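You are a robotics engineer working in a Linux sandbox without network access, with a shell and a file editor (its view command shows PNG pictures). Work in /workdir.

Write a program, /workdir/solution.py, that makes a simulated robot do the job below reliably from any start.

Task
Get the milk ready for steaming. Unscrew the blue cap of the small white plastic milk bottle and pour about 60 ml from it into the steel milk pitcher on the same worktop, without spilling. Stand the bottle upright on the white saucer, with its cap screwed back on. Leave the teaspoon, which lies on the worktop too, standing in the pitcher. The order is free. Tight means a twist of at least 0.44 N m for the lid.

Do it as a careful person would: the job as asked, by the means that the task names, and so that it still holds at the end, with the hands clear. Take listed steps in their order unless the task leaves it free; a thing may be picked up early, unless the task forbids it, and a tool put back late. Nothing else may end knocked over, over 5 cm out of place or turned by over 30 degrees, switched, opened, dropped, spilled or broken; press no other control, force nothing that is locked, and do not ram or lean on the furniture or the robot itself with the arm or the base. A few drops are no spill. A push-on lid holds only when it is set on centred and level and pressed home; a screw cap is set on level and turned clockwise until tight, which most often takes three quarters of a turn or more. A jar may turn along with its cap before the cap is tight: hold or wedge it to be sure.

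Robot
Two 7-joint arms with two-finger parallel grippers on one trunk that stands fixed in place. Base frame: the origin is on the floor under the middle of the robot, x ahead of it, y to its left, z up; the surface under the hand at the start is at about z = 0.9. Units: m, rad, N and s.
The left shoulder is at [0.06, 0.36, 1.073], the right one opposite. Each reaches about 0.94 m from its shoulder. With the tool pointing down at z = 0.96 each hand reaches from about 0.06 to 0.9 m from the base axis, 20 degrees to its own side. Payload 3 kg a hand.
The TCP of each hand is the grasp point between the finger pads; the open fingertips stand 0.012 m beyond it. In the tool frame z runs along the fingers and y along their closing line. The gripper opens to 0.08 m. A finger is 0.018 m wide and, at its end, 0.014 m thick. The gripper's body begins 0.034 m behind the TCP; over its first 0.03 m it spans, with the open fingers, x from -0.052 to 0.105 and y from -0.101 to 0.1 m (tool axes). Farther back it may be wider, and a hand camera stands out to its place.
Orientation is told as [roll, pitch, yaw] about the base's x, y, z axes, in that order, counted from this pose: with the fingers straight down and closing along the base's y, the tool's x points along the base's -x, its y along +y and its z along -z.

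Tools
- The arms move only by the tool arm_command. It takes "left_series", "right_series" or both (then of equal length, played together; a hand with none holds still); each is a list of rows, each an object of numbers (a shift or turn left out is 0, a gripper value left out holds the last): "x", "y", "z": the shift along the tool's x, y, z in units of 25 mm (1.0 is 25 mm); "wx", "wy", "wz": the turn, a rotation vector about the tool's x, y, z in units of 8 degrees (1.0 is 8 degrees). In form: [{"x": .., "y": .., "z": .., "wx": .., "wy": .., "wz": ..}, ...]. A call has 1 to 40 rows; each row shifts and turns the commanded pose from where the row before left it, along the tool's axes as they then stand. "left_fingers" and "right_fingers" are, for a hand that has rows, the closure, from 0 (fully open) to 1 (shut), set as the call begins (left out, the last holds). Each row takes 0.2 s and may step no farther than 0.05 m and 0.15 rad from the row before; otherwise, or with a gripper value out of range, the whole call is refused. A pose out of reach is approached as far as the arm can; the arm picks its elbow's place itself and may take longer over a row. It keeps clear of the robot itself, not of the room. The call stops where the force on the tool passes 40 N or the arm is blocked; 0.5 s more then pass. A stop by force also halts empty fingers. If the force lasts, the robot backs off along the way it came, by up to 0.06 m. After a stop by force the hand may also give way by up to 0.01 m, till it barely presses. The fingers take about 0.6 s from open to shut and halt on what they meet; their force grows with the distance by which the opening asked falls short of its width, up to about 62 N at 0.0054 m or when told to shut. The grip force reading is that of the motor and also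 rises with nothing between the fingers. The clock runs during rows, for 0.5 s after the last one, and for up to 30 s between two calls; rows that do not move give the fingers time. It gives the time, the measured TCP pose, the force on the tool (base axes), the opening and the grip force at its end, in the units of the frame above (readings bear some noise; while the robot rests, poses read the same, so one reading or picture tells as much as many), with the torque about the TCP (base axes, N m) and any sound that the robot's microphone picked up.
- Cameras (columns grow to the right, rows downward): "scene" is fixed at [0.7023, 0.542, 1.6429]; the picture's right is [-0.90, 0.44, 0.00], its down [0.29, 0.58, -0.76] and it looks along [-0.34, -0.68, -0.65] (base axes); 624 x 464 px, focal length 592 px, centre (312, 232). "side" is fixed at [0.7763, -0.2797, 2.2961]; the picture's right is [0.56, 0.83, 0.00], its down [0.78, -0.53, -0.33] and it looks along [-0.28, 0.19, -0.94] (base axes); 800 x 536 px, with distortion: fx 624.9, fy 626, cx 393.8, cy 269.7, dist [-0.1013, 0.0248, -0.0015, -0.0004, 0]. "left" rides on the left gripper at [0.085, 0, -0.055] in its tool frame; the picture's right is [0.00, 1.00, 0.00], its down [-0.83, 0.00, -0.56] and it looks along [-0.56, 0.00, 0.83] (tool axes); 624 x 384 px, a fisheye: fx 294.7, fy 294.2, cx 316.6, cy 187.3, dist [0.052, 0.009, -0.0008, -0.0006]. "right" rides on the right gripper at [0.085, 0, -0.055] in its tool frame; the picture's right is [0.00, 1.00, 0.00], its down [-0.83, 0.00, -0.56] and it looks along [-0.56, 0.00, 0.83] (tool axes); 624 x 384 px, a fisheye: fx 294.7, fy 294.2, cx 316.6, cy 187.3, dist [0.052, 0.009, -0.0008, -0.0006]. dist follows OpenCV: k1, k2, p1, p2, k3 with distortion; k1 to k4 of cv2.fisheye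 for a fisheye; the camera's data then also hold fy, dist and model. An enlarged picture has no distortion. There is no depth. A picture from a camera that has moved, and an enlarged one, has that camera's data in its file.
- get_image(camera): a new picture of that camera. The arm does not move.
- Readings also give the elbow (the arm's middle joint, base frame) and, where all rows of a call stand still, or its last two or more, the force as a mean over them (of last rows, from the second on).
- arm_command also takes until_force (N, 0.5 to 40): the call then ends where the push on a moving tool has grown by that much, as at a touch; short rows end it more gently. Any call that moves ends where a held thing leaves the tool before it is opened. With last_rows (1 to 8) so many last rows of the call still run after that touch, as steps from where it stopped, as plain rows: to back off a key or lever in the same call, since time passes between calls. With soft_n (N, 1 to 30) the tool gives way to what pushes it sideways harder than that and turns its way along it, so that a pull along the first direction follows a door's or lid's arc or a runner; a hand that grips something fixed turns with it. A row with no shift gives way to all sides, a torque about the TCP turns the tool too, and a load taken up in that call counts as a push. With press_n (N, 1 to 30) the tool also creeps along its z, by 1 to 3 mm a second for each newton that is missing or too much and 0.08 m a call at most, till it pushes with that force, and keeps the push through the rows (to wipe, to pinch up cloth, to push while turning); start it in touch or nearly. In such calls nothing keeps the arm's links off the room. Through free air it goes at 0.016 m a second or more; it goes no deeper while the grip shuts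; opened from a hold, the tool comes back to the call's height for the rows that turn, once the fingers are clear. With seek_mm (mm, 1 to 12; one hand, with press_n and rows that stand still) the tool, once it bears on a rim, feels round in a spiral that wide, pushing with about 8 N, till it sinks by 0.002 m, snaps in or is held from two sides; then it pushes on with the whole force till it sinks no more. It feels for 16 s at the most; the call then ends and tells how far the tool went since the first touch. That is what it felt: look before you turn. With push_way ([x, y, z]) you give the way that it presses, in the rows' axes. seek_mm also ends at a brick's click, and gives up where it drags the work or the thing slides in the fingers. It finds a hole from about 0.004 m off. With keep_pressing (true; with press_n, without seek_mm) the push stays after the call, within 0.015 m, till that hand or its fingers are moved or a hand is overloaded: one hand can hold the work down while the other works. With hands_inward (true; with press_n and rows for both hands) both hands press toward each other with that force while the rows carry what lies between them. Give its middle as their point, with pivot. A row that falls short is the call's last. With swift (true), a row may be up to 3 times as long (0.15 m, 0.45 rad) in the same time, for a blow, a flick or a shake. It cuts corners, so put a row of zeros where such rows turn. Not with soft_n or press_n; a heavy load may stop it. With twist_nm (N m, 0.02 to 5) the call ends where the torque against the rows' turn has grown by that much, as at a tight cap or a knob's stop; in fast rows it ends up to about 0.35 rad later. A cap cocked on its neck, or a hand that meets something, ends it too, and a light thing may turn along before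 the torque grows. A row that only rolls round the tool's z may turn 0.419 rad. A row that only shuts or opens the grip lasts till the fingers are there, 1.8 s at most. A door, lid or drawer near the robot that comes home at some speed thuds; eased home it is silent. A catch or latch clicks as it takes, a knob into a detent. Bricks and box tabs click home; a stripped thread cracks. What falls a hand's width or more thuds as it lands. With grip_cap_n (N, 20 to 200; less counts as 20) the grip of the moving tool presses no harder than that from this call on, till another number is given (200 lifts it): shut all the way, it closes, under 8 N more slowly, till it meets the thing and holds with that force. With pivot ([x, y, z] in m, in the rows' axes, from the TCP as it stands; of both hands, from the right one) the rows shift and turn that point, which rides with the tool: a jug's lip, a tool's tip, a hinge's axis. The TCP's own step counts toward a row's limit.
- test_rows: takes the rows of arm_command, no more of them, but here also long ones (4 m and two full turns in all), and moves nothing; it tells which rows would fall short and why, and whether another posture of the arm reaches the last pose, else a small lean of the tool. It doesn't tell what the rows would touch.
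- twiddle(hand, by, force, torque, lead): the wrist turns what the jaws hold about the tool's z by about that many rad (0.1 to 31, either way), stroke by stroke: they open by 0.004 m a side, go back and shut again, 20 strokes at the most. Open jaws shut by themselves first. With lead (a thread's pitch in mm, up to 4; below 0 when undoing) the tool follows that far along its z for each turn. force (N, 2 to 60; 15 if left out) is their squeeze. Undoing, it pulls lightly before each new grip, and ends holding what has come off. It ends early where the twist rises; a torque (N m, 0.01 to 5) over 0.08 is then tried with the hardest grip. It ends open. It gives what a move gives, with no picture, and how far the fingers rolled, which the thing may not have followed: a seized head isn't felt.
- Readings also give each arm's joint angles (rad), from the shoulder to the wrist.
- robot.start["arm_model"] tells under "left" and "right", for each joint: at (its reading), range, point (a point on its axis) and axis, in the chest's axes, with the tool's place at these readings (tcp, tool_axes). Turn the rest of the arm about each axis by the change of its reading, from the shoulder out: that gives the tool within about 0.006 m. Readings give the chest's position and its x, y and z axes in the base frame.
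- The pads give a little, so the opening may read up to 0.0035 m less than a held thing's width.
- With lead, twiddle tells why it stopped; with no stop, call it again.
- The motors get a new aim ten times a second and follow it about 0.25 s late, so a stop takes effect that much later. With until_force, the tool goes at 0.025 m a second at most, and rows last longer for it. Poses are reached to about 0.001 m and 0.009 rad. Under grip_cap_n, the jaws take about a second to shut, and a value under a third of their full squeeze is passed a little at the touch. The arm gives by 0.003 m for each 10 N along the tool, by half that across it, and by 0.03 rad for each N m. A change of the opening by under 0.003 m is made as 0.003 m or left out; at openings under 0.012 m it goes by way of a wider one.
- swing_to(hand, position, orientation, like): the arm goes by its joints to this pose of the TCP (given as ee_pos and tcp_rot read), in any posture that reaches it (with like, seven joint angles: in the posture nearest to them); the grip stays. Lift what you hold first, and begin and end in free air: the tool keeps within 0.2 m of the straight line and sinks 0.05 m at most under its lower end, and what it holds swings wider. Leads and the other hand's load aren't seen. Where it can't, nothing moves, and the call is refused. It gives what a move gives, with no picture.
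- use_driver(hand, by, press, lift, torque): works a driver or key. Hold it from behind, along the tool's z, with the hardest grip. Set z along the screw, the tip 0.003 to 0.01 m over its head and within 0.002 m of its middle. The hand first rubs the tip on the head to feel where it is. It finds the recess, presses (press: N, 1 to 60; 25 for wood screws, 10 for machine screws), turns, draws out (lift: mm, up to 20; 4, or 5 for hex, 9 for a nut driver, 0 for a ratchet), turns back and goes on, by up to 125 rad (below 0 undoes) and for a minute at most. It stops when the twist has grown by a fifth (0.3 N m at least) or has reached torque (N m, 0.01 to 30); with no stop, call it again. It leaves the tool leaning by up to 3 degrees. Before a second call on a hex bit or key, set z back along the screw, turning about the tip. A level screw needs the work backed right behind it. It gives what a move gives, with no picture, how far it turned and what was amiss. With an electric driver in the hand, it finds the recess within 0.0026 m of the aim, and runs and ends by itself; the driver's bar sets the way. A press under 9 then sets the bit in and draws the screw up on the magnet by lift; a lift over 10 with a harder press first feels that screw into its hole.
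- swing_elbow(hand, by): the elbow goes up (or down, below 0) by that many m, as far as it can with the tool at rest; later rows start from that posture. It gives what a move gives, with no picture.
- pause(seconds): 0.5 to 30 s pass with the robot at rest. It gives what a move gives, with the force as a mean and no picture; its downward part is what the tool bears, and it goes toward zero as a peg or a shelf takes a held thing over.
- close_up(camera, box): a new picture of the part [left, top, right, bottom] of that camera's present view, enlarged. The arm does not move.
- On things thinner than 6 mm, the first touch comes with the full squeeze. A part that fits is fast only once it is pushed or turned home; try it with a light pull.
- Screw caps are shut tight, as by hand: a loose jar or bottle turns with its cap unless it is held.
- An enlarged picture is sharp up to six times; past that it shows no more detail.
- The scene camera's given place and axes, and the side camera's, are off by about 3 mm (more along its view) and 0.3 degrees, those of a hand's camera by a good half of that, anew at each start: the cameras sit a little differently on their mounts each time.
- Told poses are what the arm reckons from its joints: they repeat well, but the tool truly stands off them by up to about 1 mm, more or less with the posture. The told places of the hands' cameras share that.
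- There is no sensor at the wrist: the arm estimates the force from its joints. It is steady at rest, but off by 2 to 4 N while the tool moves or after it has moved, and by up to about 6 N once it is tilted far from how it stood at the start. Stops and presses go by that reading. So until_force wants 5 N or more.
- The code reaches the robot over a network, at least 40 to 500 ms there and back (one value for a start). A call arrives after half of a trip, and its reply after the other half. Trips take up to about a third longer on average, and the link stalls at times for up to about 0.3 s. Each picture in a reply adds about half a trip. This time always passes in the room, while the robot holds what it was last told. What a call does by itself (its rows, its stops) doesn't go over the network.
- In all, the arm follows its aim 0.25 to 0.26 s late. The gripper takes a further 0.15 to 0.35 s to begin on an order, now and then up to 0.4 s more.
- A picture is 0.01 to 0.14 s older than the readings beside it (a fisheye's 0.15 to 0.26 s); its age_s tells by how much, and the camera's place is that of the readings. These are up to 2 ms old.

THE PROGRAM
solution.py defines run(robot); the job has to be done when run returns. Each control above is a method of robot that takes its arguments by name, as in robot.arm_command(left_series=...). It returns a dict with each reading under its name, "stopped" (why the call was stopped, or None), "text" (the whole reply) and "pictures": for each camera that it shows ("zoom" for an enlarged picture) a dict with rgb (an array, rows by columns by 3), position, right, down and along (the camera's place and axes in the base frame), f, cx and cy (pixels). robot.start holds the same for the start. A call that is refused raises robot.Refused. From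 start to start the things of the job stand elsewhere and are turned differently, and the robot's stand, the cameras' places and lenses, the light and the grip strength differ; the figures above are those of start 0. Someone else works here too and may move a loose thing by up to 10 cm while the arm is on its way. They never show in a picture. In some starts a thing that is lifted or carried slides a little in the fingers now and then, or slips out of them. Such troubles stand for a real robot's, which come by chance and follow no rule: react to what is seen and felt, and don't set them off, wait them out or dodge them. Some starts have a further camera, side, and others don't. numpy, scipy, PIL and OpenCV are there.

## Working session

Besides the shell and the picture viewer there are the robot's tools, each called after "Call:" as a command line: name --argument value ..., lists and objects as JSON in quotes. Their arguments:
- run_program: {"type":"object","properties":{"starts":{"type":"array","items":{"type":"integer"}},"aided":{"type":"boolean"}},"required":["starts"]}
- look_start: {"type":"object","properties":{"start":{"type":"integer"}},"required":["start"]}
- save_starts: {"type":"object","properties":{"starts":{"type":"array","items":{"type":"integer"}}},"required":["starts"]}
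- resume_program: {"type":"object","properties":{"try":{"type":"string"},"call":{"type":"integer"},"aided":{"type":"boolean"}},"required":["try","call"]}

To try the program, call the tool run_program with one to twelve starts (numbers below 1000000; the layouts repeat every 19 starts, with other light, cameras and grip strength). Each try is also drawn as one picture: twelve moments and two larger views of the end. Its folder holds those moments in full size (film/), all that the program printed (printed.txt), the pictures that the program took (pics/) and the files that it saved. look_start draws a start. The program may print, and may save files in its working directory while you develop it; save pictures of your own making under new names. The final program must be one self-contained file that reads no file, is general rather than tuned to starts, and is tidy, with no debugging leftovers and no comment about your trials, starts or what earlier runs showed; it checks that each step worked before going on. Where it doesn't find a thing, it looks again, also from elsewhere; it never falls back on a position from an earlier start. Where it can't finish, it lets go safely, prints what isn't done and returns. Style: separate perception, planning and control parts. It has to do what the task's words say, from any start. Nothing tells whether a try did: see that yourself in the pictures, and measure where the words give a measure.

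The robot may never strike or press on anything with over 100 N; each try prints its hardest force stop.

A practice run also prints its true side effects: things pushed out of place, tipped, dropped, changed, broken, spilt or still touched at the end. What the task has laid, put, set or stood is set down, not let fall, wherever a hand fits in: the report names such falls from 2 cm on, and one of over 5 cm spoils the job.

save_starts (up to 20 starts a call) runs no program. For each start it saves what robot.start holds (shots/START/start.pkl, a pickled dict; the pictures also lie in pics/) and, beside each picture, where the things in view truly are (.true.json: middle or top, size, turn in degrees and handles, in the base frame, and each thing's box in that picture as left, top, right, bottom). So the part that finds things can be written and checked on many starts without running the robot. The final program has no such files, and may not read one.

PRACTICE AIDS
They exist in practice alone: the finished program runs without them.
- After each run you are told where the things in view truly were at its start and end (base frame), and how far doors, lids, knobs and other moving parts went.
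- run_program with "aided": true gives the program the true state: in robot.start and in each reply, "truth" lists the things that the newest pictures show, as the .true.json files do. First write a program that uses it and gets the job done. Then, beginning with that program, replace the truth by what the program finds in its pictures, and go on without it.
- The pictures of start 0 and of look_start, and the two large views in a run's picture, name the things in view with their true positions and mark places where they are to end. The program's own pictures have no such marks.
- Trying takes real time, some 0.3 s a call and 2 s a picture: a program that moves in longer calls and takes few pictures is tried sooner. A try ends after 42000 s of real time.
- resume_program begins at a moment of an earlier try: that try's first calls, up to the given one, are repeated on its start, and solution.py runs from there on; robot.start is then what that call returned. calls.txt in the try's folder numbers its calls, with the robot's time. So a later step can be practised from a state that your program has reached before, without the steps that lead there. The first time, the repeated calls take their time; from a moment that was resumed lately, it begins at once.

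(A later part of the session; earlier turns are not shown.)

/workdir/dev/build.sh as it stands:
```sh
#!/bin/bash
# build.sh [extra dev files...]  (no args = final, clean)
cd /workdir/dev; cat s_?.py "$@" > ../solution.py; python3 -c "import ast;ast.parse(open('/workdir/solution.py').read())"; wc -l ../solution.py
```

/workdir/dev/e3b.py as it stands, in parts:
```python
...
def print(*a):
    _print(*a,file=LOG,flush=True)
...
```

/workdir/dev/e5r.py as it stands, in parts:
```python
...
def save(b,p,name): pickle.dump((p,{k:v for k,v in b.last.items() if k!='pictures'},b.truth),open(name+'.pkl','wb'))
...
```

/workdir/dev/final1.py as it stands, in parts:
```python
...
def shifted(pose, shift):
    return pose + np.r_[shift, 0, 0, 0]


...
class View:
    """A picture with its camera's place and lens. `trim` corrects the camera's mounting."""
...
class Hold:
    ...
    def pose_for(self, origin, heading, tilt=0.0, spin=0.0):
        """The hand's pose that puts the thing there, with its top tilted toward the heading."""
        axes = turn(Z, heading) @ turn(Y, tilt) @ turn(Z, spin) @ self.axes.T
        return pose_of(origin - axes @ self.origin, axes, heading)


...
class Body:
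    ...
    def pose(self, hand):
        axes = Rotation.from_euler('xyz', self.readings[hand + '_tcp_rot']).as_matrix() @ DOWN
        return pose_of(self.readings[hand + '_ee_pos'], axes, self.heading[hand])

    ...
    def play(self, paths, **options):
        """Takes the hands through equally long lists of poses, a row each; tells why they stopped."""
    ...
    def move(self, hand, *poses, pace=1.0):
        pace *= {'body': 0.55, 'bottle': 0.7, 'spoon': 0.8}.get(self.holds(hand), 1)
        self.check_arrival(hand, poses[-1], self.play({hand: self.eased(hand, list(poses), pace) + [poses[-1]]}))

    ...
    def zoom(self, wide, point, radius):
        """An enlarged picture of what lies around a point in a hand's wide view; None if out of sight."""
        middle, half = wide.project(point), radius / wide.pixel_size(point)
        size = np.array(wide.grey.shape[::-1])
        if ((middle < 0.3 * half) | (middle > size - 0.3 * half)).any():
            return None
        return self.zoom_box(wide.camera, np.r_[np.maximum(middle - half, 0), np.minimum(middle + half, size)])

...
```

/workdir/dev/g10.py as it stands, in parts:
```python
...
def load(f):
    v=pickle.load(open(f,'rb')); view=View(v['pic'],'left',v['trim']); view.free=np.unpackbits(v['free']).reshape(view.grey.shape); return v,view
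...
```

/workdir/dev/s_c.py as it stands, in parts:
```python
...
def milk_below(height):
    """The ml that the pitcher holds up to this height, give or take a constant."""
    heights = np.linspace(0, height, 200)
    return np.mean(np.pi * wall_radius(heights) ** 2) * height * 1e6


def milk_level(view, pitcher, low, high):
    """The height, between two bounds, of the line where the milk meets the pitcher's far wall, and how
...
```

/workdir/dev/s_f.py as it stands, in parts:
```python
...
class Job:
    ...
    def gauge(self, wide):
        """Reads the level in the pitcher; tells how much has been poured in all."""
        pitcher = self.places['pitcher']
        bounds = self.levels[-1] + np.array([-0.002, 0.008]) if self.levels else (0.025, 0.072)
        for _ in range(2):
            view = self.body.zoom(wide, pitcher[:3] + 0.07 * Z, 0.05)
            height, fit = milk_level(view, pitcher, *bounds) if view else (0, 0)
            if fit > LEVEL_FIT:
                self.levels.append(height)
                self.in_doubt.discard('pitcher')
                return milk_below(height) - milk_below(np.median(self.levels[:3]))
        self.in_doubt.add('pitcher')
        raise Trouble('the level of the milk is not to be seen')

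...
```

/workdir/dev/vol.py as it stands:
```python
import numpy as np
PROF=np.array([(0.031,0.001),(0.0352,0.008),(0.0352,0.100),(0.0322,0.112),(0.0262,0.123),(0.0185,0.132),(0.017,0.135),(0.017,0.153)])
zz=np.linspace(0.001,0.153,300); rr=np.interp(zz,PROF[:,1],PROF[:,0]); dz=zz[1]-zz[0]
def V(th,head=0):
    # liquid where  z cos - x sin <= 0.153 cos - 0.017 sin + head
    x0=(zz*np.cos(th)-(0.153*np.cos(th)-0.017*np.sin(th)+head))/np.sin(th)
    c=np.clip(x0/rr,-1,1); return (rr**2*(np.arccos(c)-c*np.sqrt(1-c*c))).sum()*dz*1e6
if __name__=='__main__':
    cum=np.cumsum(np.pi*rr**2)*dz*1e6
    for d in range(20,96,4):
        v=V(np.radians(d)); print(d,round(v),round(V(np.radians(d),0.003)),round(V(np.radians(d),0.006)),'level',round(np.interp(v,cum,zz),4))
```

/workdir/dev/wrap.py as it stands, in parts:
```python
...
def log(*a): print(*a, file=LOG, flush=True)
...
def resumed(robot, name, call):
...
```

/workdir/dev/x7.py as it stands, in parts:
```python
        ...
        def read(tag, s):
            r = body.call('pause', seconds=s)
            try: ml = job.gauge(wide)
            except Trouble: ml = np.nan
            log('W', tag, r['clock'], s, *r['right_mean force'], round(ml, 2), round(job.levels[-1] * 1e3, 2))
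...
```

```bash
cd /workdir; grep -E "^W|   level|TROUBLE|arm_command" runs/030_start40003/log.txt | cut -c1-170 | paste - - | cut -c1-200; cd dev; python3 - <<'EOF'
import glob
from PIL import Image, ImageDraw
fs=sorted(glob.glob('/workdir/runs/030_start40003/pics/*zoom.png')); print(len(fs)); sheet=Image.new('RGB',(5*300,2*300))
for n,i in enumerate([3,4,5,7,11,17,18,19,22,-1]):
    im=Image.open(fs[i]).convert('RGB').resize((300,300)); ImageDraw.Draw(im).text((2,2),str(i),fill='yellow'); sheet.paste(im,(n%5*300,n//5*300))
sheet.save('out/g3.png')
EOF
```

```text
   level 48.4 ml 243.4 score 0.55 tilt 19.7 t 143.9	W 20 143.9 1.0 -0.57 -3.49 -0.48 0.0 48.4
   level 48.4 ml 243.4 score 0.61 tilt 19.7 t 145.8	W 20 145.8 1.0 -0.57 -3.5 -0.47 0.0 48.4
   level 48.4 ml 243.4 score 0.5 tilt 19.7 t 147.6	W 20 147.6 1.0 -0.57 -3.5 -0.45 0.0 48.4
72 t=149.9  arm_command {right: 7} | r [0.4708, -0.154, 0.9988] [0.0, -0.515, 0.901] F[-0.9, -1.3, 0.2] g0.0673 39.1 el[0.04, -0.34, 1.4] 	73 t=151.1  arm_command {right: 3} | r [0.469, -0.1567, 1.013
   level 53.0 ml 263.2 score 0.12 tilt 75.8 t 152.2	   level 54.9 ml 271.1 score 0.14 tilt 75.8 t 152.2
   TROUBLE the level of the milk is not to be seen	W 76 152.2 0.5 0.34 -1.55 -0.63 nan 48.4
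   level 54.7 ml 270.3 score 0.11 tilt 75.8 t 153.7	   level 53.3 ml 264.4 score 0.15 tilt 75.8 t 153.7
   TROUBLE the level of the milk is not to be seen	W 76 153.7 0.5 0.32 -1.54 -0.62 nan 48.4
   level 53.9 ml 267.0 score 0.13 tilt 75.8 t 155.2	   level 56.3 ml 276.8 score 0.11 tilt 75.8 t 155.2
   TROUBLE the level of the milk is not to be seen	W 76 155.2 0.5 0.32 -1.55 -0.61 nan 48.4
   level 48.6 ml 244.3 score 0.09 tilt 75.8 t 156.6	   level 47.3 ml 238.6 score 0.17 tilt 75.8 t 156.6
   TROUBLE the level of the milk is not to be seen	W 76 156.6 0.5 0.33 -1.54 -0.59 nan 48.4
   level 55.6 ml 274.0 score 0.1 tilt 75.8 t 158.1	   level 55.8 ml 274.8 score 0.12 tilt 75.8 t 158.1
   TROUBLE the level of the milk is not to be seen	W 76 158.1 0.5 0.33 -1.53 -0.6 nan 48.4
   level 53.3 ml 264.4 score 0.08 tilt 75.8 t 159.6	   level 49.6 ml 248.6 score 0.1 tilt 75.8 t 159.6
   TROUBLE the level of the milk is not to be seen	W 76 159.6 0.5 0.33 -1.55 -0.59 nan 48.4
   level 49.6 ml 248.6 score 0.07 tilt 75.8 t 161.1	   level 49.7 ml 249.1 score 0.08 tilt 75.8 t 161.1
   TROUBLE the level of the milk is not to be seen	W 76 161.1 0.5 0.33 -1.53 -0.57 nan 48.4
   level 55.2 ml 272.3 score 0.07 tilt 75.8 t 162.6	   level 55.3 ml 272.7 score 0.07 tilt 75.8 t 162.6
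   TROUBLE the level of the milk is not to be seen	W 76 162.6 0.5 0.34 -1.55 -0.6 nan 48.4
   level 53.9 ml 267.0 score 0.07 tilt 75.8 t 164.6	   level 50.7 ml 253.4 score 0.1 tilt 75.8 t 164.6
   TROUBLE the level of the milk is not to be seen	W 76 164.6 1.0 0.35 -1.54 -0.61 nan 48.4
   level 52.0 ml 259.0 score 0.1 tilt 75.8 t 166.8	   level 48.2 ml 242.5 score 0.07 tilt 75.8 t 166.8
   TROUBLE the level of the milk is not to be seen	W 76 166.8 1.0 0.36 -1.53 -0.59 nan 48.4
   level 52.9 ml 262.8 score 0.08 tilt 75.8 t 168.7	   level 52.4 ml 260.7 score 0.09 tilt 75.8 t 168.7
   TROUBLE the level of the milk is not to be seen	W 76 168.7 1.0 0.36 -1.51 -0.6 nan 48.4
   level 53.2 ml 264.0 score 0.06 tilt 75.8 t 170.7	   level 50.2 ml 251.2 score 0.07 tilt 75.8 t 170.7
   TROUBLE the level of the milk is not to be seen	W 76 170.7 1.0 0.37 -1.53 -0.6 nan 48.4
   level 50.9 ml 254.3 score 0.08 tilt 75.8 t 173.7	   level 53.0 ml 263.2 score 0.07 tilt 75.8 t 173.7
   TROUBLE the level of the milk is not to be seen	W 76 173.7 2.0 0.36 -1.52 -0.61 nan 48.4
   level 52.8 ml 262.3 score 0.08 tilt 75.8 t 176.7	   level 49.2 ml 246.9 score 0.06 tilt 75.8 t 176.7
   TROUBLE the level of the milk is not to be seen	W 76 176.7 2.0 0.35 -1.51 -0.61 nan 48.4
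116 t=178.3  arm_command {right: 3} | r [0.4699, -0.1555, 1.031] [-0.005, -0.061, 0.899] F[0.0, -0.6, -1.7] g0.0673 38.8 el[0.05, -0.32, 1.4] 	   level 55.3 ml 272.7 score 0.05 tilt 86.0 t 179.4
   level 55.9 ml 275.2 score 0.08 tilt 86.0 t 179.4	   TROUBLE the level of the milk is not to be seen
W 86 179.4 0.5 0.06 -0.56 -1.41 nan 48.4	   level 55.0 ml 271.5 score 0.05 tilt 86.0 t 180.9
   level 55.8 ml 274.8 score 0.04 tilt 86.0 t 180.9	   TROUBLE the level of the milk is not to be seen
W 86 180.9 0.5 0.08 -0.56 -1.42 nan 48.4	   level 53.8 ml 266.5 score 0.04 tilt 86.0 t 182.4
   level 52.6 ml 261.5 score 0.05 tilt 86.0 t 182.4	   TROUBLE the level of the milk is not to be seen
W 86 182.4 0.5 0.07 -0.54 -1.41 nan 48.4	   level 51.3 ml 256.0 score 0.04 tilt 86.0 t 183.8
   level 52.3 ml 260.2 score 0.08 tilt 86.0 t 183.8	   TROUBLE the level of the milk is not to be seen
W 86 183.8 0.5 0.06 -0.56 -1.41 nan 48.4	   level 55.4 ml 273.2 score 0.02 tilt 86.0 t 185.4
   level 52.1 ml 259.4 score 0.04 tilt 86.0 t 185.4	   TROUBLE the level of the milk is not to be seen
W 86 185.4 0.5 0.06 -0.54 -1.4 nan 48.4	   level 53.1 ml 263.6 score 0.04 tilt 86.0 t 186.8
   level 56.2 ml 276.4 score 0.05 tilt 86.0 t 186.8	   TROUBLE the level of the milk is not to be seen
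W 86 186.8 0.5 0.06 -0.52 -1.38 nan 48.4	   level 50.2 ml 251.2 score 0.04 tilt 86.0 t 188.5
   level 51.6 ml 257.3 score 0.04 tilt 86.0 t 188.5	   TROUBLE the level of the milk is not to be seen
W 86 188.5 0.5 0.06 -0.52 -1.37 nan 48.4	   level 54.9 ml 271.1 score 0.03 tilt 86.0 t 189.9
   level 53.6 ml 265.7 score 0.04 tilt 86.0 t 189.9	   TROUBLE the level of the milk is not to be seen
W 86 189.9 0.5 0.05 -0.54 -1.36 nan 48.4	   level 54.9 ml 271.1 score 0.04 tilt 86.0 t 191.9
   level 55.0 ml 271.5 score 0.04 tilt 86.0 t 191.9	   TROUBLE the level of the milk is not to be seen
W 86 191.9 1.0 0.04 -0.53 -1.35 nan 48.4	   level 50.1 ml 250.8 score 0.04 tilt 86.0 t 193.9
   level 51.8 ml 258.1 score 0.03 tilt 86.0 t 193.9	   TROUBLE the level of the milk is not to be seen
W 86 193.9 1.0 0.06 -0.53 -1.33 nan 48.4	   level 54.7 ml 270.3 score 0.03 tilt 86.0 t 195.9
   level 52.8 ml 262.3 score 0.04 tilt 86.0 t 195.9	   TROUBLE the level of the milk is not to be seen
W 86 195.9 1.0 0.08 -0.54 -1.3 nan 48.4	   level 53.3 ml 264.4 score 0.03 tilt 86.0 t 197.9
   level 48.6 ml 244.3 score 0.04 tilt 86.0 t 197.9	   TROUBLE the level of the milk is not to be seen
W 86 197.9 1.0 0.09 -0.53 -1.29 nan 48.4	   level 50.4 ml 252.1 score 0.04 tilt 86.0 t 200.9
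   level 54.6 ml 269.9 score 0.03 tilt 86.0 t 200.9	   TROUBLE the level of the milk is not to be seen
W 86 200.9 2.0 0.09 -0.55 -1.29 nan 48.4	   level 54.2 ml 268.2 score 0.04 tilt 86.0 t 203.9
   level 48.8 ml 245.2 score 0.04 tilt 86.0 t 203.9	   TROUBLE the level of the milk is not to be seen
W 86 203.9 2.0 0.08 -0.56 -1.28 nan 48.4	159 t=208.3  arm_command {right: 13} | r [0.4952, -0.1243, 1.0365] [0.007, -1.213, 0.885] F[-2.2, -2.3, -0.7] g0.0672 37.8 el[0.06, -0.36, 1.4] 
   level 49.5 ml 248.2 score 0.05 tilt 20.1 t 209.9	   level 48.4 ml 243.4 score 0.05 tilt 20.1 t 209.9
   TROUBLE the level of the milk is not to be seen	W 20 209.9 1.0 -2.4 -2.5 -0.66 nan 48.4
62
```

View /workdir/dev/out/g3.png

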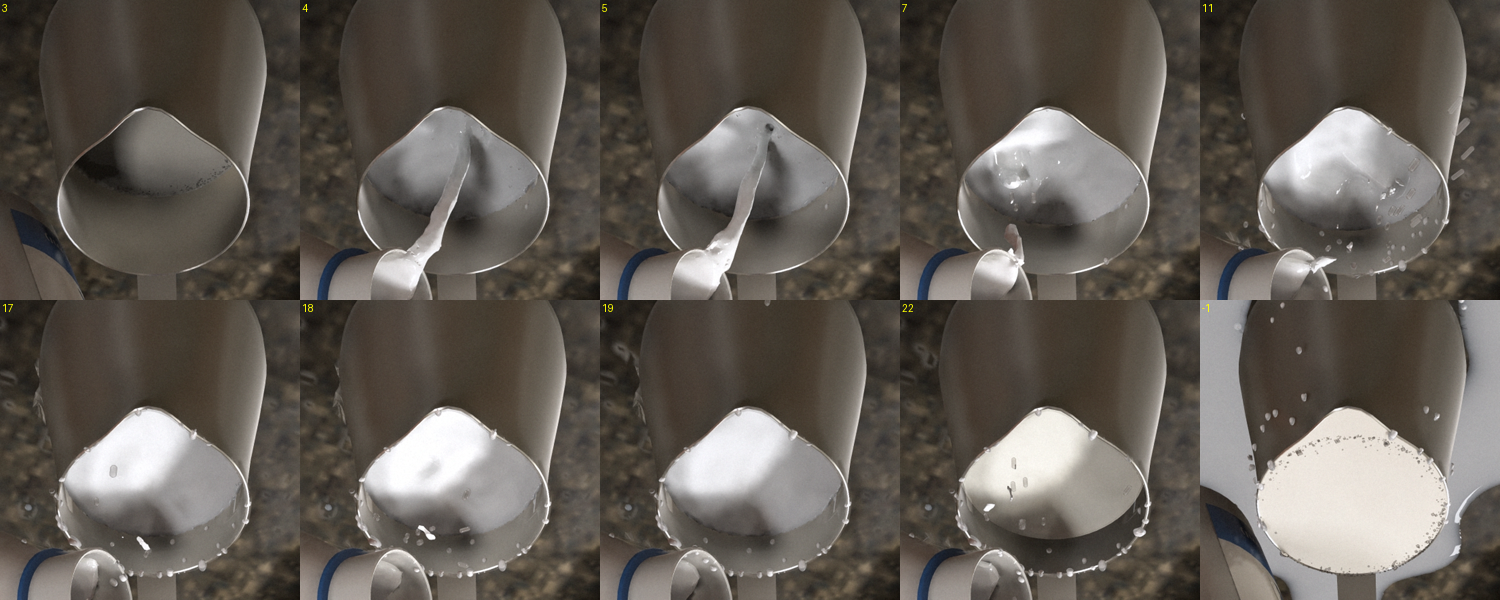

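```bash
cd /workdir/dev && cat > g11.py <<'EOF'
import glob,pickle
for f in 'abc': exec(open(f'/workdir/dev/s_{f}.py').read())
from vol import V
for f in sorted(glob.glob('/workdir/runs/030_start40003/v*.pkl')):
    v=pickle.load(open(f,'rb'))
    if 'gauge' in v['where']:
        view=View(v['pic'],'left',v['trim']); view.free=np.unpackbits(v['free']).reshape(view.grey.shape)
        h,s=milk_level(view,v['places']['pitcher'],.04,.094); print(v['clock'],f'{h*1e3:.1f} {s:.2f} {milk_below(h)-milk_below(.0484):.1f}',end=' | ')
print(); print('rim',milk_below(.097)-milk_below(.0484), milk_below(.096)-milk_below(.0484))
for d in (60,62,63,64,66,68,70,72,75.8,86): print(d,[round(V(np.radians(d),h)) for h in (-.002,0,.001,.002)])
D=pickle.load(open('out/dose.pkl','rb'))[0]
EOF
python3 g11.py; grep "   level" ../runs/005_start0/*.txt | head -50; ls ../runs/005_start0; grep -n "def pour_pose" -A22 s_d.py
```

```text
143.9 48.4 0.55 0.0 | 145.8 48.4 0.61 0.0 | 147.6 48.4 0.50 0.0 | 152.2 65.1 0.29 67.6 | 152.2 66.5 0.23 72.7 | 153.7 69.2 0.29 82.3 | 153.7 69.5 0.34 83.4 | 155.2 71.4 0.21 90.0 | 155.2 72.4 0.44 93.4 | 156.6 72.5 0.35 93.7 | 156.6 72.6 0.40 94.1 | 158.1 73.7 0.34 97.8 | 158.1 73.8 0.45 98.1 | 159.6 74.8 0.47 101.4 | 159.6 76.2 0.29 106.0 | 161.1 75.0 0.44 102.1 | 161.1 76.9 0.26 108.3 | 162.6 76.4 0.30 106.7 | 162.6 76.4 0.35 106.7 | 164.6 76.8 0.36 107.9 | 164.6 76.8 0.38 107.9 | 166.8 78.4 0.96 113.0 | 166.8 78.4 1.00 113.0 | 168.7 78.6 0.97 113.7 | 168.7 78.5 1.00 113.4 | 170.7 78.6 1.00 113.7 | 170.7 78.7 0.94 114.0 | 173.7 79.0 0.96 114.9 | 173.7 79.0 1.00 114.9 | 176.7 79.3 1.00 115.9 | 176.7 79.2 1.00 115.6 | 179.4 61.0 0.08 52.1 | 179.4 58.5 0.09 42.3 | 180.9 68.3 0.08 79.2 | 180.9 61.1 0.09 52.4 | 182.4 63.6 0.08 62.0 | 182.4 91.4 0.07 152.2 | 183.8 93.6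 0.07 158.7 | 183.8 71.2 0.09 89.3 | 185.4 92.4 0.17 155.2 | 185.4 92.6 0.08 155.8 | 186.8 93.4 0.06 158.1 | 186.8 90.7 0.07 150.2 | 188.5 93.8 0.08 159.3 | 188.5 92.6 0.06 155.8 | 189.9 78.8 0.09 114.3 | 189.9 85.7 0.06 135.3 | 191.9 92.5 0.08 155.5 | 191.9 90.7 0.08 150.2 | 193.9 88.0 0.07 142.1 | 193.9 88.6 0.06 143.9 | 195.9 71.6 0.08 90.7 | 195.9 93.9 0.12 159.6 | 197.9 88.0 0.07 142.1 | 197.9 91.4 0.06 152.2 | 200.9 91.2 0.06 151.6 | 200.9 68.1 0.09 78.4 | 203.9 92.3 0.07 154.9 | 203.9 85.9 0.06 135.9 | 209.9 93.9 0.10 159.6 | 209.9 93.9 0.10 159.6 | 
rim 168.62650144384736 165.71405942635624
60 [413, 423, 428, 432]
62 [403, 413, 418, 423]
63 [397, 408, 413, 418]
64 [390, 402, 407, 413]
66 [376, 389, 395, 401]
68 [359, 373, 380, 386]
70 [339, 354, 362, 369]
72 [315, 332, 340, 348]
75.8 [265, 282, 291, 300]
86 [126, 142, 151, 160]
calls.txt
film
film.png
lev0.pkl
lev40.pkl
lev44.pkl
lev48.pkl
lev52.pkl
lev56.pkl
lev60.pkl
lev64.pkl
log.txt
m0.pkl
mouth.pkl
off.pkl
pics
printed.txt
solution.py
386:    def pour_pose(self, hold, heading, tilt):
387-        """The pose that tilts the bottle so far, with its lip as low over the pitcher as is safe."""
388-        pitcher = self.room.places['pitcher']
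389-        ahead, _, up = (turn(Z, heading) @ turn(Y, tilt)).T
390-        mouth = pitcher[:3] + RIM_HEIGHT * Z - 0.013 * level(heading) - LIP_RADIUS * ahead
391-        walls = [ring(wall_radius(z) + 0.001, z) for z in np.arange(0.03, RIM_HEIGHT, 0.005)]
392-        handle = [(-x, y, 0.094) for x in np.arange(0.03, 0.078, 0.004) for y in (-0.008, 0, 0.008)]
393-        surface = pitcher[:3] + np.vstack(walls + [rim(-np.pi, np.pi, 120), handle]) @ turn(Z, pitcher[3]).T
394-        for rise in np.arange(0.016, 0.2, 0.001):
395-            way = surface - mouth - rise * Z
396-            height = way @ up + BOTTLE_HEIGHT
397-            radial = np.linalg.norm(np.cross(way, up), axis=1) - np.interp(height, *BOTTLE_PROFILE)
398-            beyond = np.maximum(-height, height - BOTTLE_HEIGHT)
399-            if np.hypot(np.maximum(radial, 0), np.maximum(beyond, 0)).min() > 0.006:
400-                break
401-        return hold.pose_for(mouth + rise * Z, heading, tilt), rise
402-
403-    def pours(self, hold, joints):
404-        """Ways to pour, from one side of the pitcher after another, that leave room for the left hand to watch."""
405-        pitcher = self.room.places['pitcher']
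406-        for swing in np.radians(np.arange(10, 121, 10)):
407-            heading = self.facing('right', pitcher) + swing
408-            poses, rises = zip(*[self.pour_pose(hold, heading, tilt) for tilt in np.radians([20, 40, 60, 85])])
```

```bash
cd /workdir/dev && sed -n 91,95p ../runs/026_start40003/calls.txt && cat > x7.py <<'EOF'
def run(robot):
    try:
        job = resumed(robot, '026_start40003', 62 if robot.start['clock'] < 150 else 93); body = job.body
        body.move('right', shifted(body.pose('right'), 0.07 * Z), pace=0.6)
        mouth = np.array([0.49, -0.22, 1.10]); hold = body.hold['right']
        at = lambda deg, up=0.0: hold.pose_for(mouth + up * Z, 0.8951, np.radians(deg))
        body.move('right', at(20, 0.08), pace=0.6)
        body.play({'right': [at(d, np.interp(d, [20, 90], [0.08, -0.02])) for d in np.linspace(20, 125, 19)[1:]] + [at(125, -0.02)] * 14})
        log(body.pose('right'), at(125, -0.02))
    except Exception: log(traceback.format_exc()); print(traceback.format_exc()[-300:])
EOF
./build.sh wrap.py x7.py
```

```text
91 160.5 s arm_command
92 160.6 s close_up
93 163.1 s arm_command
94 166.5 s arm_command
95 172.1 s arm_command
1970 ../solution.py
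```

Call:
resume_program --try "026_start40003" --call 62

```text
start 40003: the program ran to its end; ended at 156 s after 3 calls; force stops 0; side effects: milk tipped; spilled 393 ml or g; milk is still touched; milk/cap is still touched; something was spilt; picture: runs/031_start40003/film.png
truly, at the start (base frame, m): milk bottle middle [0.403, -0.24, 0.976], turned -176.0 degrees; milk pitcher middle [0.543, -0.085, 0.948], turned 113.0 degrees; saucer middle [0.714, -0.177, 0.909], turned 90.0 degrees; teaspoon middle [0.863, 0.18, 0.907], turned -118.0 degrees; lid middle [0.403, -0.24, 1.048], turned -176.0 degrees; chocolate syrup lid middle [0.338, -0.484, 1.104], turned to 163.0 degrees (shut 0.0, open 165.0); syrup cap middle [0.403, -0.619, 1.202], turned 130.0 degrees; stemmed glass middle [0.405, -0.415, 0.981], turned 90.0 degrees; shot glass middle [0.561, -0.459, 0.934], turned 20.0 degrees; steam wand middle [0.521, 0.375, 1.104], turned to 42.0 degrees (shut 0.0, open 65.0); shot glass middle [0.513, -0.53, 0.934], turned 130.0 degrees; chocolate syrup bottle middle [0.357, -0.523, 1.003], turned 116.0 degrees; syrup bottle middle [0.403, -0.619, 1.054], turned 130.0 degrees; power button middle [0.545, 0.455, 1.164], slid to -0.0 (shut 0.0, open 0.002); espresso button middle [0.571, 0.467, 1.164], slid to -0.0 (shut 0.0, open 0.002); sprinkle dish middle [0.538, -0.612, 0.923], turned 90.0 degrees
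truly, at the end (base frame, m): milk bottle middle [0.45, -0.268, 1.123], turned 158.0 degrees; milk pitcher middle [0.543, -0.085, 0.948], turned 113.0 degrees; saucer middle [0.714, -0.177, 0.909], turned 90.0 degrees; teaspoon middle [0.863, 0.18, 0.907], turned -118.0 degrees; lid middle [0.501, 0.024, 1.187], turned -7.0 degrees; stemmed glass middle [0.405, -0.415, 0.981], turned 90.0 degrees; chocolate syrup lid middle [0.338, -0.484, 1.104], turned to 163.0 degrees (shut 0.0, open 165.0); shot glass middle [0.561, -0.459, 0.934], turned 20.0 degrees; chocolate syrup bottle middle [0.357, -0.523, 1.003], turned 116.0 degrees; shot glass middle [0.513, -0.53, 0.934], turned 130.0 degrees; syrup cap middle [0.403, -0.619, 1.202], turned 130.0 degrees; steam wand middle [0.521, 0.375, 1.104], turned to 42.0 degrees (shut 0.0, open 65.0); syrup bottle middle [0.403, -0.619, 1.054], turned 130.0 degrees; sprinkle dish middle [0.538, -0.612, 0.923], turned 90.0 degrees; power button middle [0.545, 0.455, 1.164], slid to -0.0 (shut 0.0, open 0.002); espresso button middle [0.571, 0.467, 1.164], slid to -0.0 (shut 0.0, open 0.002)
truly, parts that move: chocolate syrup lid turns from 0 (shut) to 165 (open) degrees: 163 at the start, 163 to 163 on the way, 163 at the end; steam wand turns from 0 (shut) to 65 (open) degrees: 42 at the start, 42 to 42 on the way, 42 at the end; power button slides from 0 (shut) to 2 (open) mm: -0 at the start, -0 to -0 on the way, -0 at the end; espresso button slides from 0 (shut) to 2 (open) mm: -0 at the start, -0 to -0 on the way, -0 at the end
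```

Call:
resume_program --try "026_start40003" --call 93

```text
start 40003: the program ran to its end; ended at 177 s after 3 calls; force stops 0; side effects: milk tipped; spilled 335 ml or g; milk is still touched; milk/cap is still touched; something was spilt; picture: runs/032_start40003/film.png
truly, at the start (base frame, m): milk bottle middle [0.403, -0.24, 0.976], turned -176.0 degrees; milk pitcher middle [0.543, -0.085, 0.948], turned 113.0 degrees; saucer middle [0.714, -0.177, 0.909], turned 90.0 degrees; teaspoon middle [0.863, 0.18, 0.907], turned -118.0 degrees; lid middle [0.403, -0.24, 1.048], turned -176.0 degrees; chocolate syrup lid middle [0.338, -0.484, 1.104], turned to 163.0 degrees (shut 0.0, open 165.0); syrup cap middle [0.403, -0.619, 1.202], turned 130.0 degrees; stemmed glass middle [0.405, -0.415, 0.981], turned 90.0 degrees; shot glass middle [0.561, -0.459, 0.934], turned 20.0 degrees; steam wand middle [0.521, 0.375, 1.104], turned to 42.0 degrees (shut 0.0, open 65.0); shot glass middle [0.513, -0.53, 0.934], turned 130.0 degrees; chocolate syrup bottle middle [0.357, -0.523, 1.003], turned 116.0 degrees; syrup bottle middle [0.403, -0.619, 1.054], turned 130.0 degrees; power button middle [0.545, 0.455, 1.164], slid to -0.0 (shut 0.0, open 0.002); espresso button middle [0.571, 0.467, 1.164], slid to -0.0 (shut 0.0, open 0.002); sprinkle dish middle [0.538, -0.612, 0.923], turned 90.0 degrees
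truly, at the end (base frame, m): milk bottle middle [0.451, -0.269, 1.124], turned 159.0 degrees; milk pitcher middle [0.543, -0.085, 0.948], turned 113.0 degrees; saucer middle [0.714, -0.177, 0.909], turned 90.0 degrees; teaspoon middle [0.863, 0.18, 0.907], turned -118.0 degrees; lid middle [0.501, 0.024, 1.187], turned -7.0 degrees; stemmed glass middle [0.405, -0.415, 0.981], turned 90.0 degrees; chocolate syrup lid middle [0.338, -0.484, 1.104], turned to 163.0 degrees (shut 0.0, open 165.0); shot glass middle [0.561, -0.459, 0.934], turned 20.0 degrees; chocolate syrup bottle middle [0.357, -0.523, 1.003], turned 116.0 degrees; shot glass middle [0.513, -0.53, 0.934], turned 130.0 degrees; syrup cap middle [0.403, -0.619, 1.202], turned 130.0 degrees; steam wand middle [0.521, 0.375, 1.104], turned to 42.0 degrees (shut 0.0, open 65.0); syrup bottle middle [0.403, -0.619, 1.054], turned 130.0 degrees; sprinkle dish middle [0.538, -0.612, 0.923], turned 90.0 degrees; power button middle [0.545, 0.455, 1.164], slid to -0.0 (shut 0.0, open 0.002); espresso button middle [0.571, 0.467, 1.164], slid to -0.0 (shut 0.0, open 0.002)
truly, parts that move: chocolate syrup lid turns from 0 (shut) to 165 (open) degrees: 163 at the start, 163 to 163 on the way, 163 at the end; steam wand turns from 0 (shut) to 65 (open) degrees: 42 at the start, 42 to 42 on the way, 42 at the end; power button slides from 0 (shut) to 2 (open) mm: -0 at the start, -0 to -0 on the way, -0 at the end; espresso button slides from 0 (shut) to 2 (open) mm: -0 at the start, -0 to -0 on the way, -0 at the end
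```

```bash
cd /workdir/dev && python3 - <<'EOF'
s=open('s_f.py').read()
old='''        pitcher = self.places['pitcher']
        bounds = self.levels[-1] + np.array([-0.002, 0.008]) if self.levels else (0.025, 0.072)
        for _ in range(2):
'''
new='''        pitcher, anywhere = self.places['pitcher'], (0.025, 0.08)
        expected = self.levels[-1] + np.array([-0.002, 0.008]) if self.levels else anywhere
        for bounds in expected, anywhere:
'''
assert old in s
open('s_f.py','w').write(s.replace(old,new))
EOF
./build.sh; python3 names.py
cat > g12.py <<'EOF'
import glob,pickle,time
for f in 'abc': exec(open(f'/workdir/dev/s_{f}.py').read())
n=0;bad=[];fits=[]
for d in sorted(glob.glob('/workdir/runs/02[0136]_start*')):
    hs=[]
    for f in sorted(glob.glob(d+'/v*.pkl')):
        v=pickle.load(open(f,'rb'))
        if 'gauge' in v['where'] and v['pic'].get('model')!='fisheye':
            view=View(v['pic'],'left',v['trim']); view.free=np.unpackbits(v['free']).reshape(view.grey.shape); p=v['places']['pitcher']
            h,sc=milk_level(view,p,*((hs[-1]-.002,hs[-1]+.008) if hs else (.025,.072))); hs.append(h); t=time.time()
            h2,s2=milk_level(view,p,.025,.08); t=time.time()-t; n+=1; fits.append(s2)
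            if abs(h-h2)>.0003: bad.append((d[23:],len(hs),round(h*1e3,1),round(h2*1e3,1),round(sc,2),round(s2,2)))
print(n,'frames; whole-wall search differs in',bad,'min fit',round(min(fits),2),'s per call',round(t,3))
EOF
python3 g12.py; awk 'length>120' ../solution.py | wc -l; grep -n -i -E "open\(|pickle|truth|run 0|start [0-9]|debug|TODO" ../solution.py; md5sum ../solution.py
```

```text
1872 ../solution.py
undefined set()
unused ['run', '__init__', '__init__', '__init__', '__init__', '__init__', '__init__', '__init__', '__init__', '__init__', '__init__'] []
self? {'__dict__'}
long []
695 frames; whole-wall search differs in [] min fit 0.45 s per call 0.041
0
bff939964c8efbadac8b16a86ecb0e68  ../solution.py
```

Call:
run_program --starts '[57006,114,116,76000,76002,76006,76010,76012,76013,76015,76018,76001]'

```text
start 57006: the program ran to its end; ended at 437 s after 203 calls; force stops 0; side effects: none; picture: runs/033_start57006/film.png
truly, at the start (base frame, m): milk bottle middle [0.394, -0.188, 0.976], turned -82.0 degrees; milk pitcher middle [0.634, 0.166, 0.948], turned 93.0 degrees; saucer middle [0.622, -0.284, 0.909], turned -42.0 degrees; teaspoon middle [0.472, 0.037, 0.907], turned -4.0 degrees; lid middle [0.394, -0.188, 1.048], turned -82.0 degrees; steam wand middle [0.471, 0.375, 1.104], turned to 42.0 degrees (shut 0.0, open 65.0); power button middle [0.495, 0.455, 1.164], slid to -0.0 (shut 0.0, open 0.002); espresso button middle [0.521, 0.467, 1.164], slid to -0.0 (shut 0.0, open 0.002); long coffee button middle [0.546, 0.479, 1.164], slid to -0.0 (shut 0.0, open 0.002); steam dial middle [0.537, 0.465, 1.123], turned to 0.0 degrees (shut 0.0, open -60.0); rinse button middle [0.571, 0.491, 1.164], slid to -0.0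 (shut 0.0, open 0.002); chocolate syrup lid middle [0.288, -0.484, 1.104], turned to 163.0 degrees (shut 0.0, open 165.0); stemmed glass middle [0.355, -0.415, 0.981], turned 90.0 degrees; syrup cap middle [0.353, -0.619, 1.202], turned 130.0 degrees; shot glass middle [0.511, -0.459, 0.934], turned 20.0 degrees; shot glass middle [0.463, -0.53, 0.934], turned 130.0 degrees
truly, at the end (base frame, m): milk bottle middle [0.622, -0.284, 0.987], turned -154.0 degrees; milk pitcher middle [0.634, 0.166, 0.948], turned 93.0 degrees; saucer middle [0.622, -0.284, 0.909], turned -42.0 degrees; teaspoon middle [0.644, 0.181, 0.968], turned -177.0 degrees; syrup cap middle [0.353, -0.619, 1.202], turned 130.0 degrees; hopper lid middle [0.46, 0.656, 1.222], turned 25.0 degrees; power button middle [0.495, 0.455, 1.164], slid to -0.0 (shut 0.0, open 0.002); espresso button middle [0.521, 0.467, 1.164], slid to -0.0 (shut 0.0, open 0.002); long coffee button middle [0.546, 0.479, 1.164], slid to -0.0 (shut 0.0, open 0.002); rinse button middle [0.571, 0.491, 1.164], slid to -0.0 (shut 0.0, open 0.002); chocolate syrup lid middle [0.288, -0.484, 1.104], turned to 163.0 degrees (shut 0.0, open 165.0); steam dial middle [0.537, 0.465, 1.123], turned to 0.0 degrees (shut 0.0, open -60.0); steam wand middle [0.471, 0.375, 1.104], turned to 42.0 degrees (shut 0.0, open 65.0); syrup bottle middle [0.353, -0.619, 1.054], turned 130.0 degrees; coffee machine middle [0.478, 0.593, 1.063], turned 25.0 degrees; chocolate syrup bottle middle [0.307, -0.523, 1.003], turned 116.0 degrees
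truly, parts that move: steam wand turns from 0 (shut) to 65 (open) degrees: 42 at the start, 42 to 42 on the way, 42 at the end; power button slides from 0 (shut) to 2 (open) mm: -0 at the start, -0 to -0 on the way, -0 at the end; espresso button slides from 0 (shut) to 2 (open) mm: -0 at the start, -0 to -0 on the way, -0 at the end; long coffee button slides from 0 (shut) to 2 (open) mm: -0 at the start, -0 to -0 on the way, -0 at the end; steam dial turns from 0 (shut) to -60 (open) degrees: 0 at the start, 0 to 0 on the way, 0 at the end; rinse button slides from 0 (shut) to 2 (open) mm: -0 at the start, -0 to -0 on the way, -0 at the end; chocolate syrup lid turns from 0 (shut) to 165 (open) degrees: 163 at the start, 163 to 163 on the way, 163 at the end

start 114: the program ran to its end; ended at 375 s after 199 calls; force stops 0; side effects: none; picture: runs/033_start114/film.png
truly, at the start (base frame, m): milk bottle middle [0.46, -0.156, 0.976], turned -157.0 degrees; milk pitcher middle [0.346, -0.008, 0.948], turned -156.0 degrees; saucer middle [0.659, -0.163, 0.909], turned 23.0 degrees; teaspoon middle [0.736, -0.018, 0.907], turned -20.0 degrees; steam wand middle [0.471, 0.325, 1.104], turned to 42.0 degrees (shut 0.0, open 65.0); power button middle [0.495, 0.405, 1.164], slid to -0.0 (shut 0.0, open 0.002); espresso button middle [0.521, 0.417, 1.164], slid to -0.0 (shut 0.0, open 0.002); lid middle [0.46, -0.156, 1.048], turned -157.0 degrees; long coffee button middle [0.546, 0.429, 1.164], slid to -0.0 (shut 0.0, open 0.002); steam dial middle [0.537, 0.415, 1.123], turned to 0.0 degrees (shut 0.0, open -60.0); chocolate syrup lid middle [0.288, -0.534, 1.104], turned to 163.0 degrees (shut 0.0, open 165.0); rinse button middle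 [0.571, 0.441, 1.164], slid to -0.0 (shut 0.0, open 0.002); syrup cap middle [0.353, -0.669, 1.202], turned 130.0 degrees; stemmed glass middle [0.355, -0.465, 0.981], turned 90.0 degrees; shot glass middle [0.511, -0.509, 0.934], turned 20.0 degrees; chocolate syrup bottle middle [0.307, -0.573, 1.003], turned 116.0 degrees
truly, at the end (base frame, m): milk bottle middle [0.659, -0.163, 0.987], turned 140.0 degrees; milk pitcher middle [0.346, -0.008, 0.948], turned -156.0 degrees; saucer middle [0.659, -0.163, 0.909], turned 23.0 degrees; teaspoon middle [0.328, -0.005, 0.967], turned -69.0 degrees; syrup cap middle [0.353, -0.669, 1.202], turned 130.0 degrees; hopper lid middle [0.46, 0.606, 1.222], turned 25.0 degrees; power button middle [0.495, 0.405, 1.164], slid to -0.0 (shut 0.0, open 0.002); espresso button middle [0.521, 0.417, 1.164], slid to -0.0 (shut 0.0, open 0.002); long coffee button middle [0.546, 0.429, 1.164], slid to -0.0 (shut 0.0, open 0.002); chocolate syrup lid middle [0.288, -0.534, 1.104], turned to 163.0 degrees (shut 0.0, open 165.0); rinse button middle [0.571, 0.441, 1.164], slid to -0.0 (shut 0.0, open 0.002); steam dial middle [0.537, 0.415, 1.123], turned to 0.0 degrees (shut 0.0, open -60.0); coffee machine middle [0.478, 0.543, 1.063], turned 25.0 degrees; syrup bottle middle [0.353, -0.669, 1.054], turned 130.0 degrees; chocolate syrup bottle middle [0.307, -0.573, 1.003], turned 116.0 degrees; stemmed glass middle [0.355, -0.465, 0.981], turned 90.0 degrees
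truly, parts that move: steam wand turns from 0 (shut) to 65 (open) degrees: 42 at the start, 42 to 42 on the way, 42 at the end; power button slides from 0 (shut) to 2 (open) mm: -0 at the start, -0 to -0 on the way, -0 at the end; espresso button slides from 0 (shut) to 2 (open) mm: -0 at the start, -0 to -0 on the way, -0 at the end; long coffee button slides from 0 (shut) to 2 (open) mm: -0 at the start, -0 to -0 on the way, -0 at the end; steam dial turns from 0 (shut) to -60 (open) degrees: 0 at the start, 0 to 0 on the way, 0 at the end; chocolate syrup lid turns from 0 (shut) to 165 (open) degrees: 163 at the start, 163 to 163 on the way, 163 at the end; rinse button slides from 0 (shut) to 2 (open) mm: -0 at the start, -0 to -0 on the way, -0 at the end

start 116: the program ran to its end; ended at 400 s after 208 calls; force stops 0; side effects: none; picture: runs/033_start116/film.png
truly, at the start (base frame, m): milk bottle middle [0.404, -0.239, 0.976], turned 164.0 degrees; milk pitcher middle [0.447, 0.122, 0.948], turned -36.0 degrees; saucer middle [0.719, -0.112, 0.909], turned 5.0 degrees; teaspoon middle [0.568, 0.13, 0.907], turned -85.0 degrees; steam wand middle [0.521, 0.375, 1.104], turned to 42.0 degrees (shut 0.0, open 65.0); lid middle [0.404, -0.239, 1.048], turned 164.0 degrees; chocolate syrup lid middle [0.338, -0.484, 1.104], turned to 163.0 degrees (shut 0.0, open 165.0); power button middle [0.545, 0.455, 1.164], slid to -0.0 (shut 0.0, open 0.002); espresso button middle [0.571, 0.467, 1.164], slid to -0.0 (shut 0.0, open 0.002); long coffee button middle [0.596, 0.479, 1.164], slid to -0.0 (shut 0.0, open 0.002); steam dial middle [0.587, 0.465, 1.123], turned to 0.0 degrees (shut 0.0, open -60.0); rinse button middle [0.621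, 0.491, 1.164], slid to -0.0 (shut 0.0, open 0.002); syrup cap middle [0.403, -0.619, 1.202], turned 130.0 degrees; stemmed glass middle [0.405, -0.415, 0.981], turned 90.0 degrees; chocolate syrup bottle middle [0.357, -0.523, 1.003], turned 116.0 degrees; drip grid middle [0.606, 0.423, 0.932], turned 25.0 degrees
truly, at the end (base frame, m): milk bottle middle [0.719, -0.112, 0.987], turned 117.0 degrees; milk pitcher middle [0.447, 0.122, 0.948], turned -36.0 degrees; saucer middle [0.719, -0.112, 0.909], turned 5.0 degrees; teaspoon middle [0.451, 0.106, 0.967], turned 49.0 degrees; syrup cap middle [0.403, -0.619, 1.202], turned 130.0 degrees; hopper lid middle [0.51, 0.656, 1.222], turned 25.0 degrees; chocolate syrup lid middle [0.338, -0.484, 1.104], turned to 163.0 degrees (shut 0.0, open 165.0); power button middle [0.545, 0.455, 1.164], slid to -0.0 (shut 0.0, open 0.002); espresso button middle [0.571, 0.467, 1.164], slid to -0.0 (shut 0.0, open 0.002); long coffee button middle [0.596, 0.479, 1.164], slid to -0.0 (shut 0.0, open 0.002); rinse button middle [0.621, 0.491, 1.164], slid to -0.0 (shut 0.0, open 0.002); steam wand middle [0.521, 0.375, 1.104], turned to 42.0 degrees (shut 0.0, open 65.0); steam dial middle [0.587, 0.465, 1.123], turned to 0.0 degrees (shut 0.0, open -60.0); syrup bottle middle [0.403, -0.619, 1.054], turned 130.0 degrees; coffee machine middle [0.528, 0.593, 1.063], turned 25.0 degrees; chocolate syrup bottle middle [0.357, -0.523, 1.003], turned 116.0 degrees
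truly, parts that move: steam wand turns from 0 (shut) to 65 (open) degrees: 42 at the start, 42 to 42 on the way, 42 at the end; chocolate syrup lid turns from 0 (shut) to 165 (open) degrees: 163 at the start, 163 to 163 on the way, 163 at the end; power button slides from 0 (shut) to 2 (open) mm: -0 at the start, -0 to -0 on the way, -0 at the end; espresso button slides from 0 (shut) to 2 (open) mm: -0 at the start, -0 to -0 on the way, -0 at the end; long coffee button slides from 0 (shut) to 2 (open) mm: -0 at the start, -0 to -0 on the way, -0 at the end; steam dial turns from 0 (shut) to -60 (open) degrees: 0 at the start, 0 to 0 on the way, 0 at the end; rinse button slides from 0 (shut) to 2 (open) mm: -0 at the start, -0 to -0 on the way, -0 at the end

start 76000: the program ran to its end; ended at 387 s after 204 calls; force stops 0; side effects: none; picture: runs/033_start76000/film.png
truly, at the start (base frame, m): milk bottle middle [0.46, -0.156, 0.976], turned -157.0 degrees; milk pitcher middle [0.346, -0.009, 0.948], turned -156.0 degrees; saucer middle [0.659, -0.163, 0.909], turned 23.0 degrees; teaspoon middle [0.736, -0.018, 0.907], turned -20.0 degrees; lid middle [0.46, -0.156, 1.048], turned -158.0 degrees; steam wand middle [0.471, 0.325, 1.104], turned to 42.0 degrees (shut 0.0, open 65.0); stemmed glass middle [0.355, -0.465, 0.981], turned 90.0 degrees; chocolate syrup lid middle [0.288, -0.534, 1.104], turned to 163.0 degrees (shut 0.0, open 165.0); power button middle [0.495, 0.405, 1.164], slid to -0.0 (shut 0.0, open 0.002); shot glass middle [0.511, -0.509, 0.934], turned 20.0 degrees; espresso button middle [0.521, 0.417, 1.164], slid to -0.0 (shut 0.0, open 0.002); long coffee button middle [0.546, 0.429, 1.164], slid to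 -0.0 (shut 0.0, open 0.002); steam dial middle [0.537, 0.415, 1.123], turned to 0.0 degrees (shut 0.0, open -60.0); syrup cap middle [0.353, -0.669, 1.202], turned 130.0 degrees; rinse button middle [0.572, 0.44, 1.164], slid to -0.0 (shut 0.0, open 0.002); chocolate syrup bottle middle [0.307, -0.573, 1.003], turned 116.0 degrees
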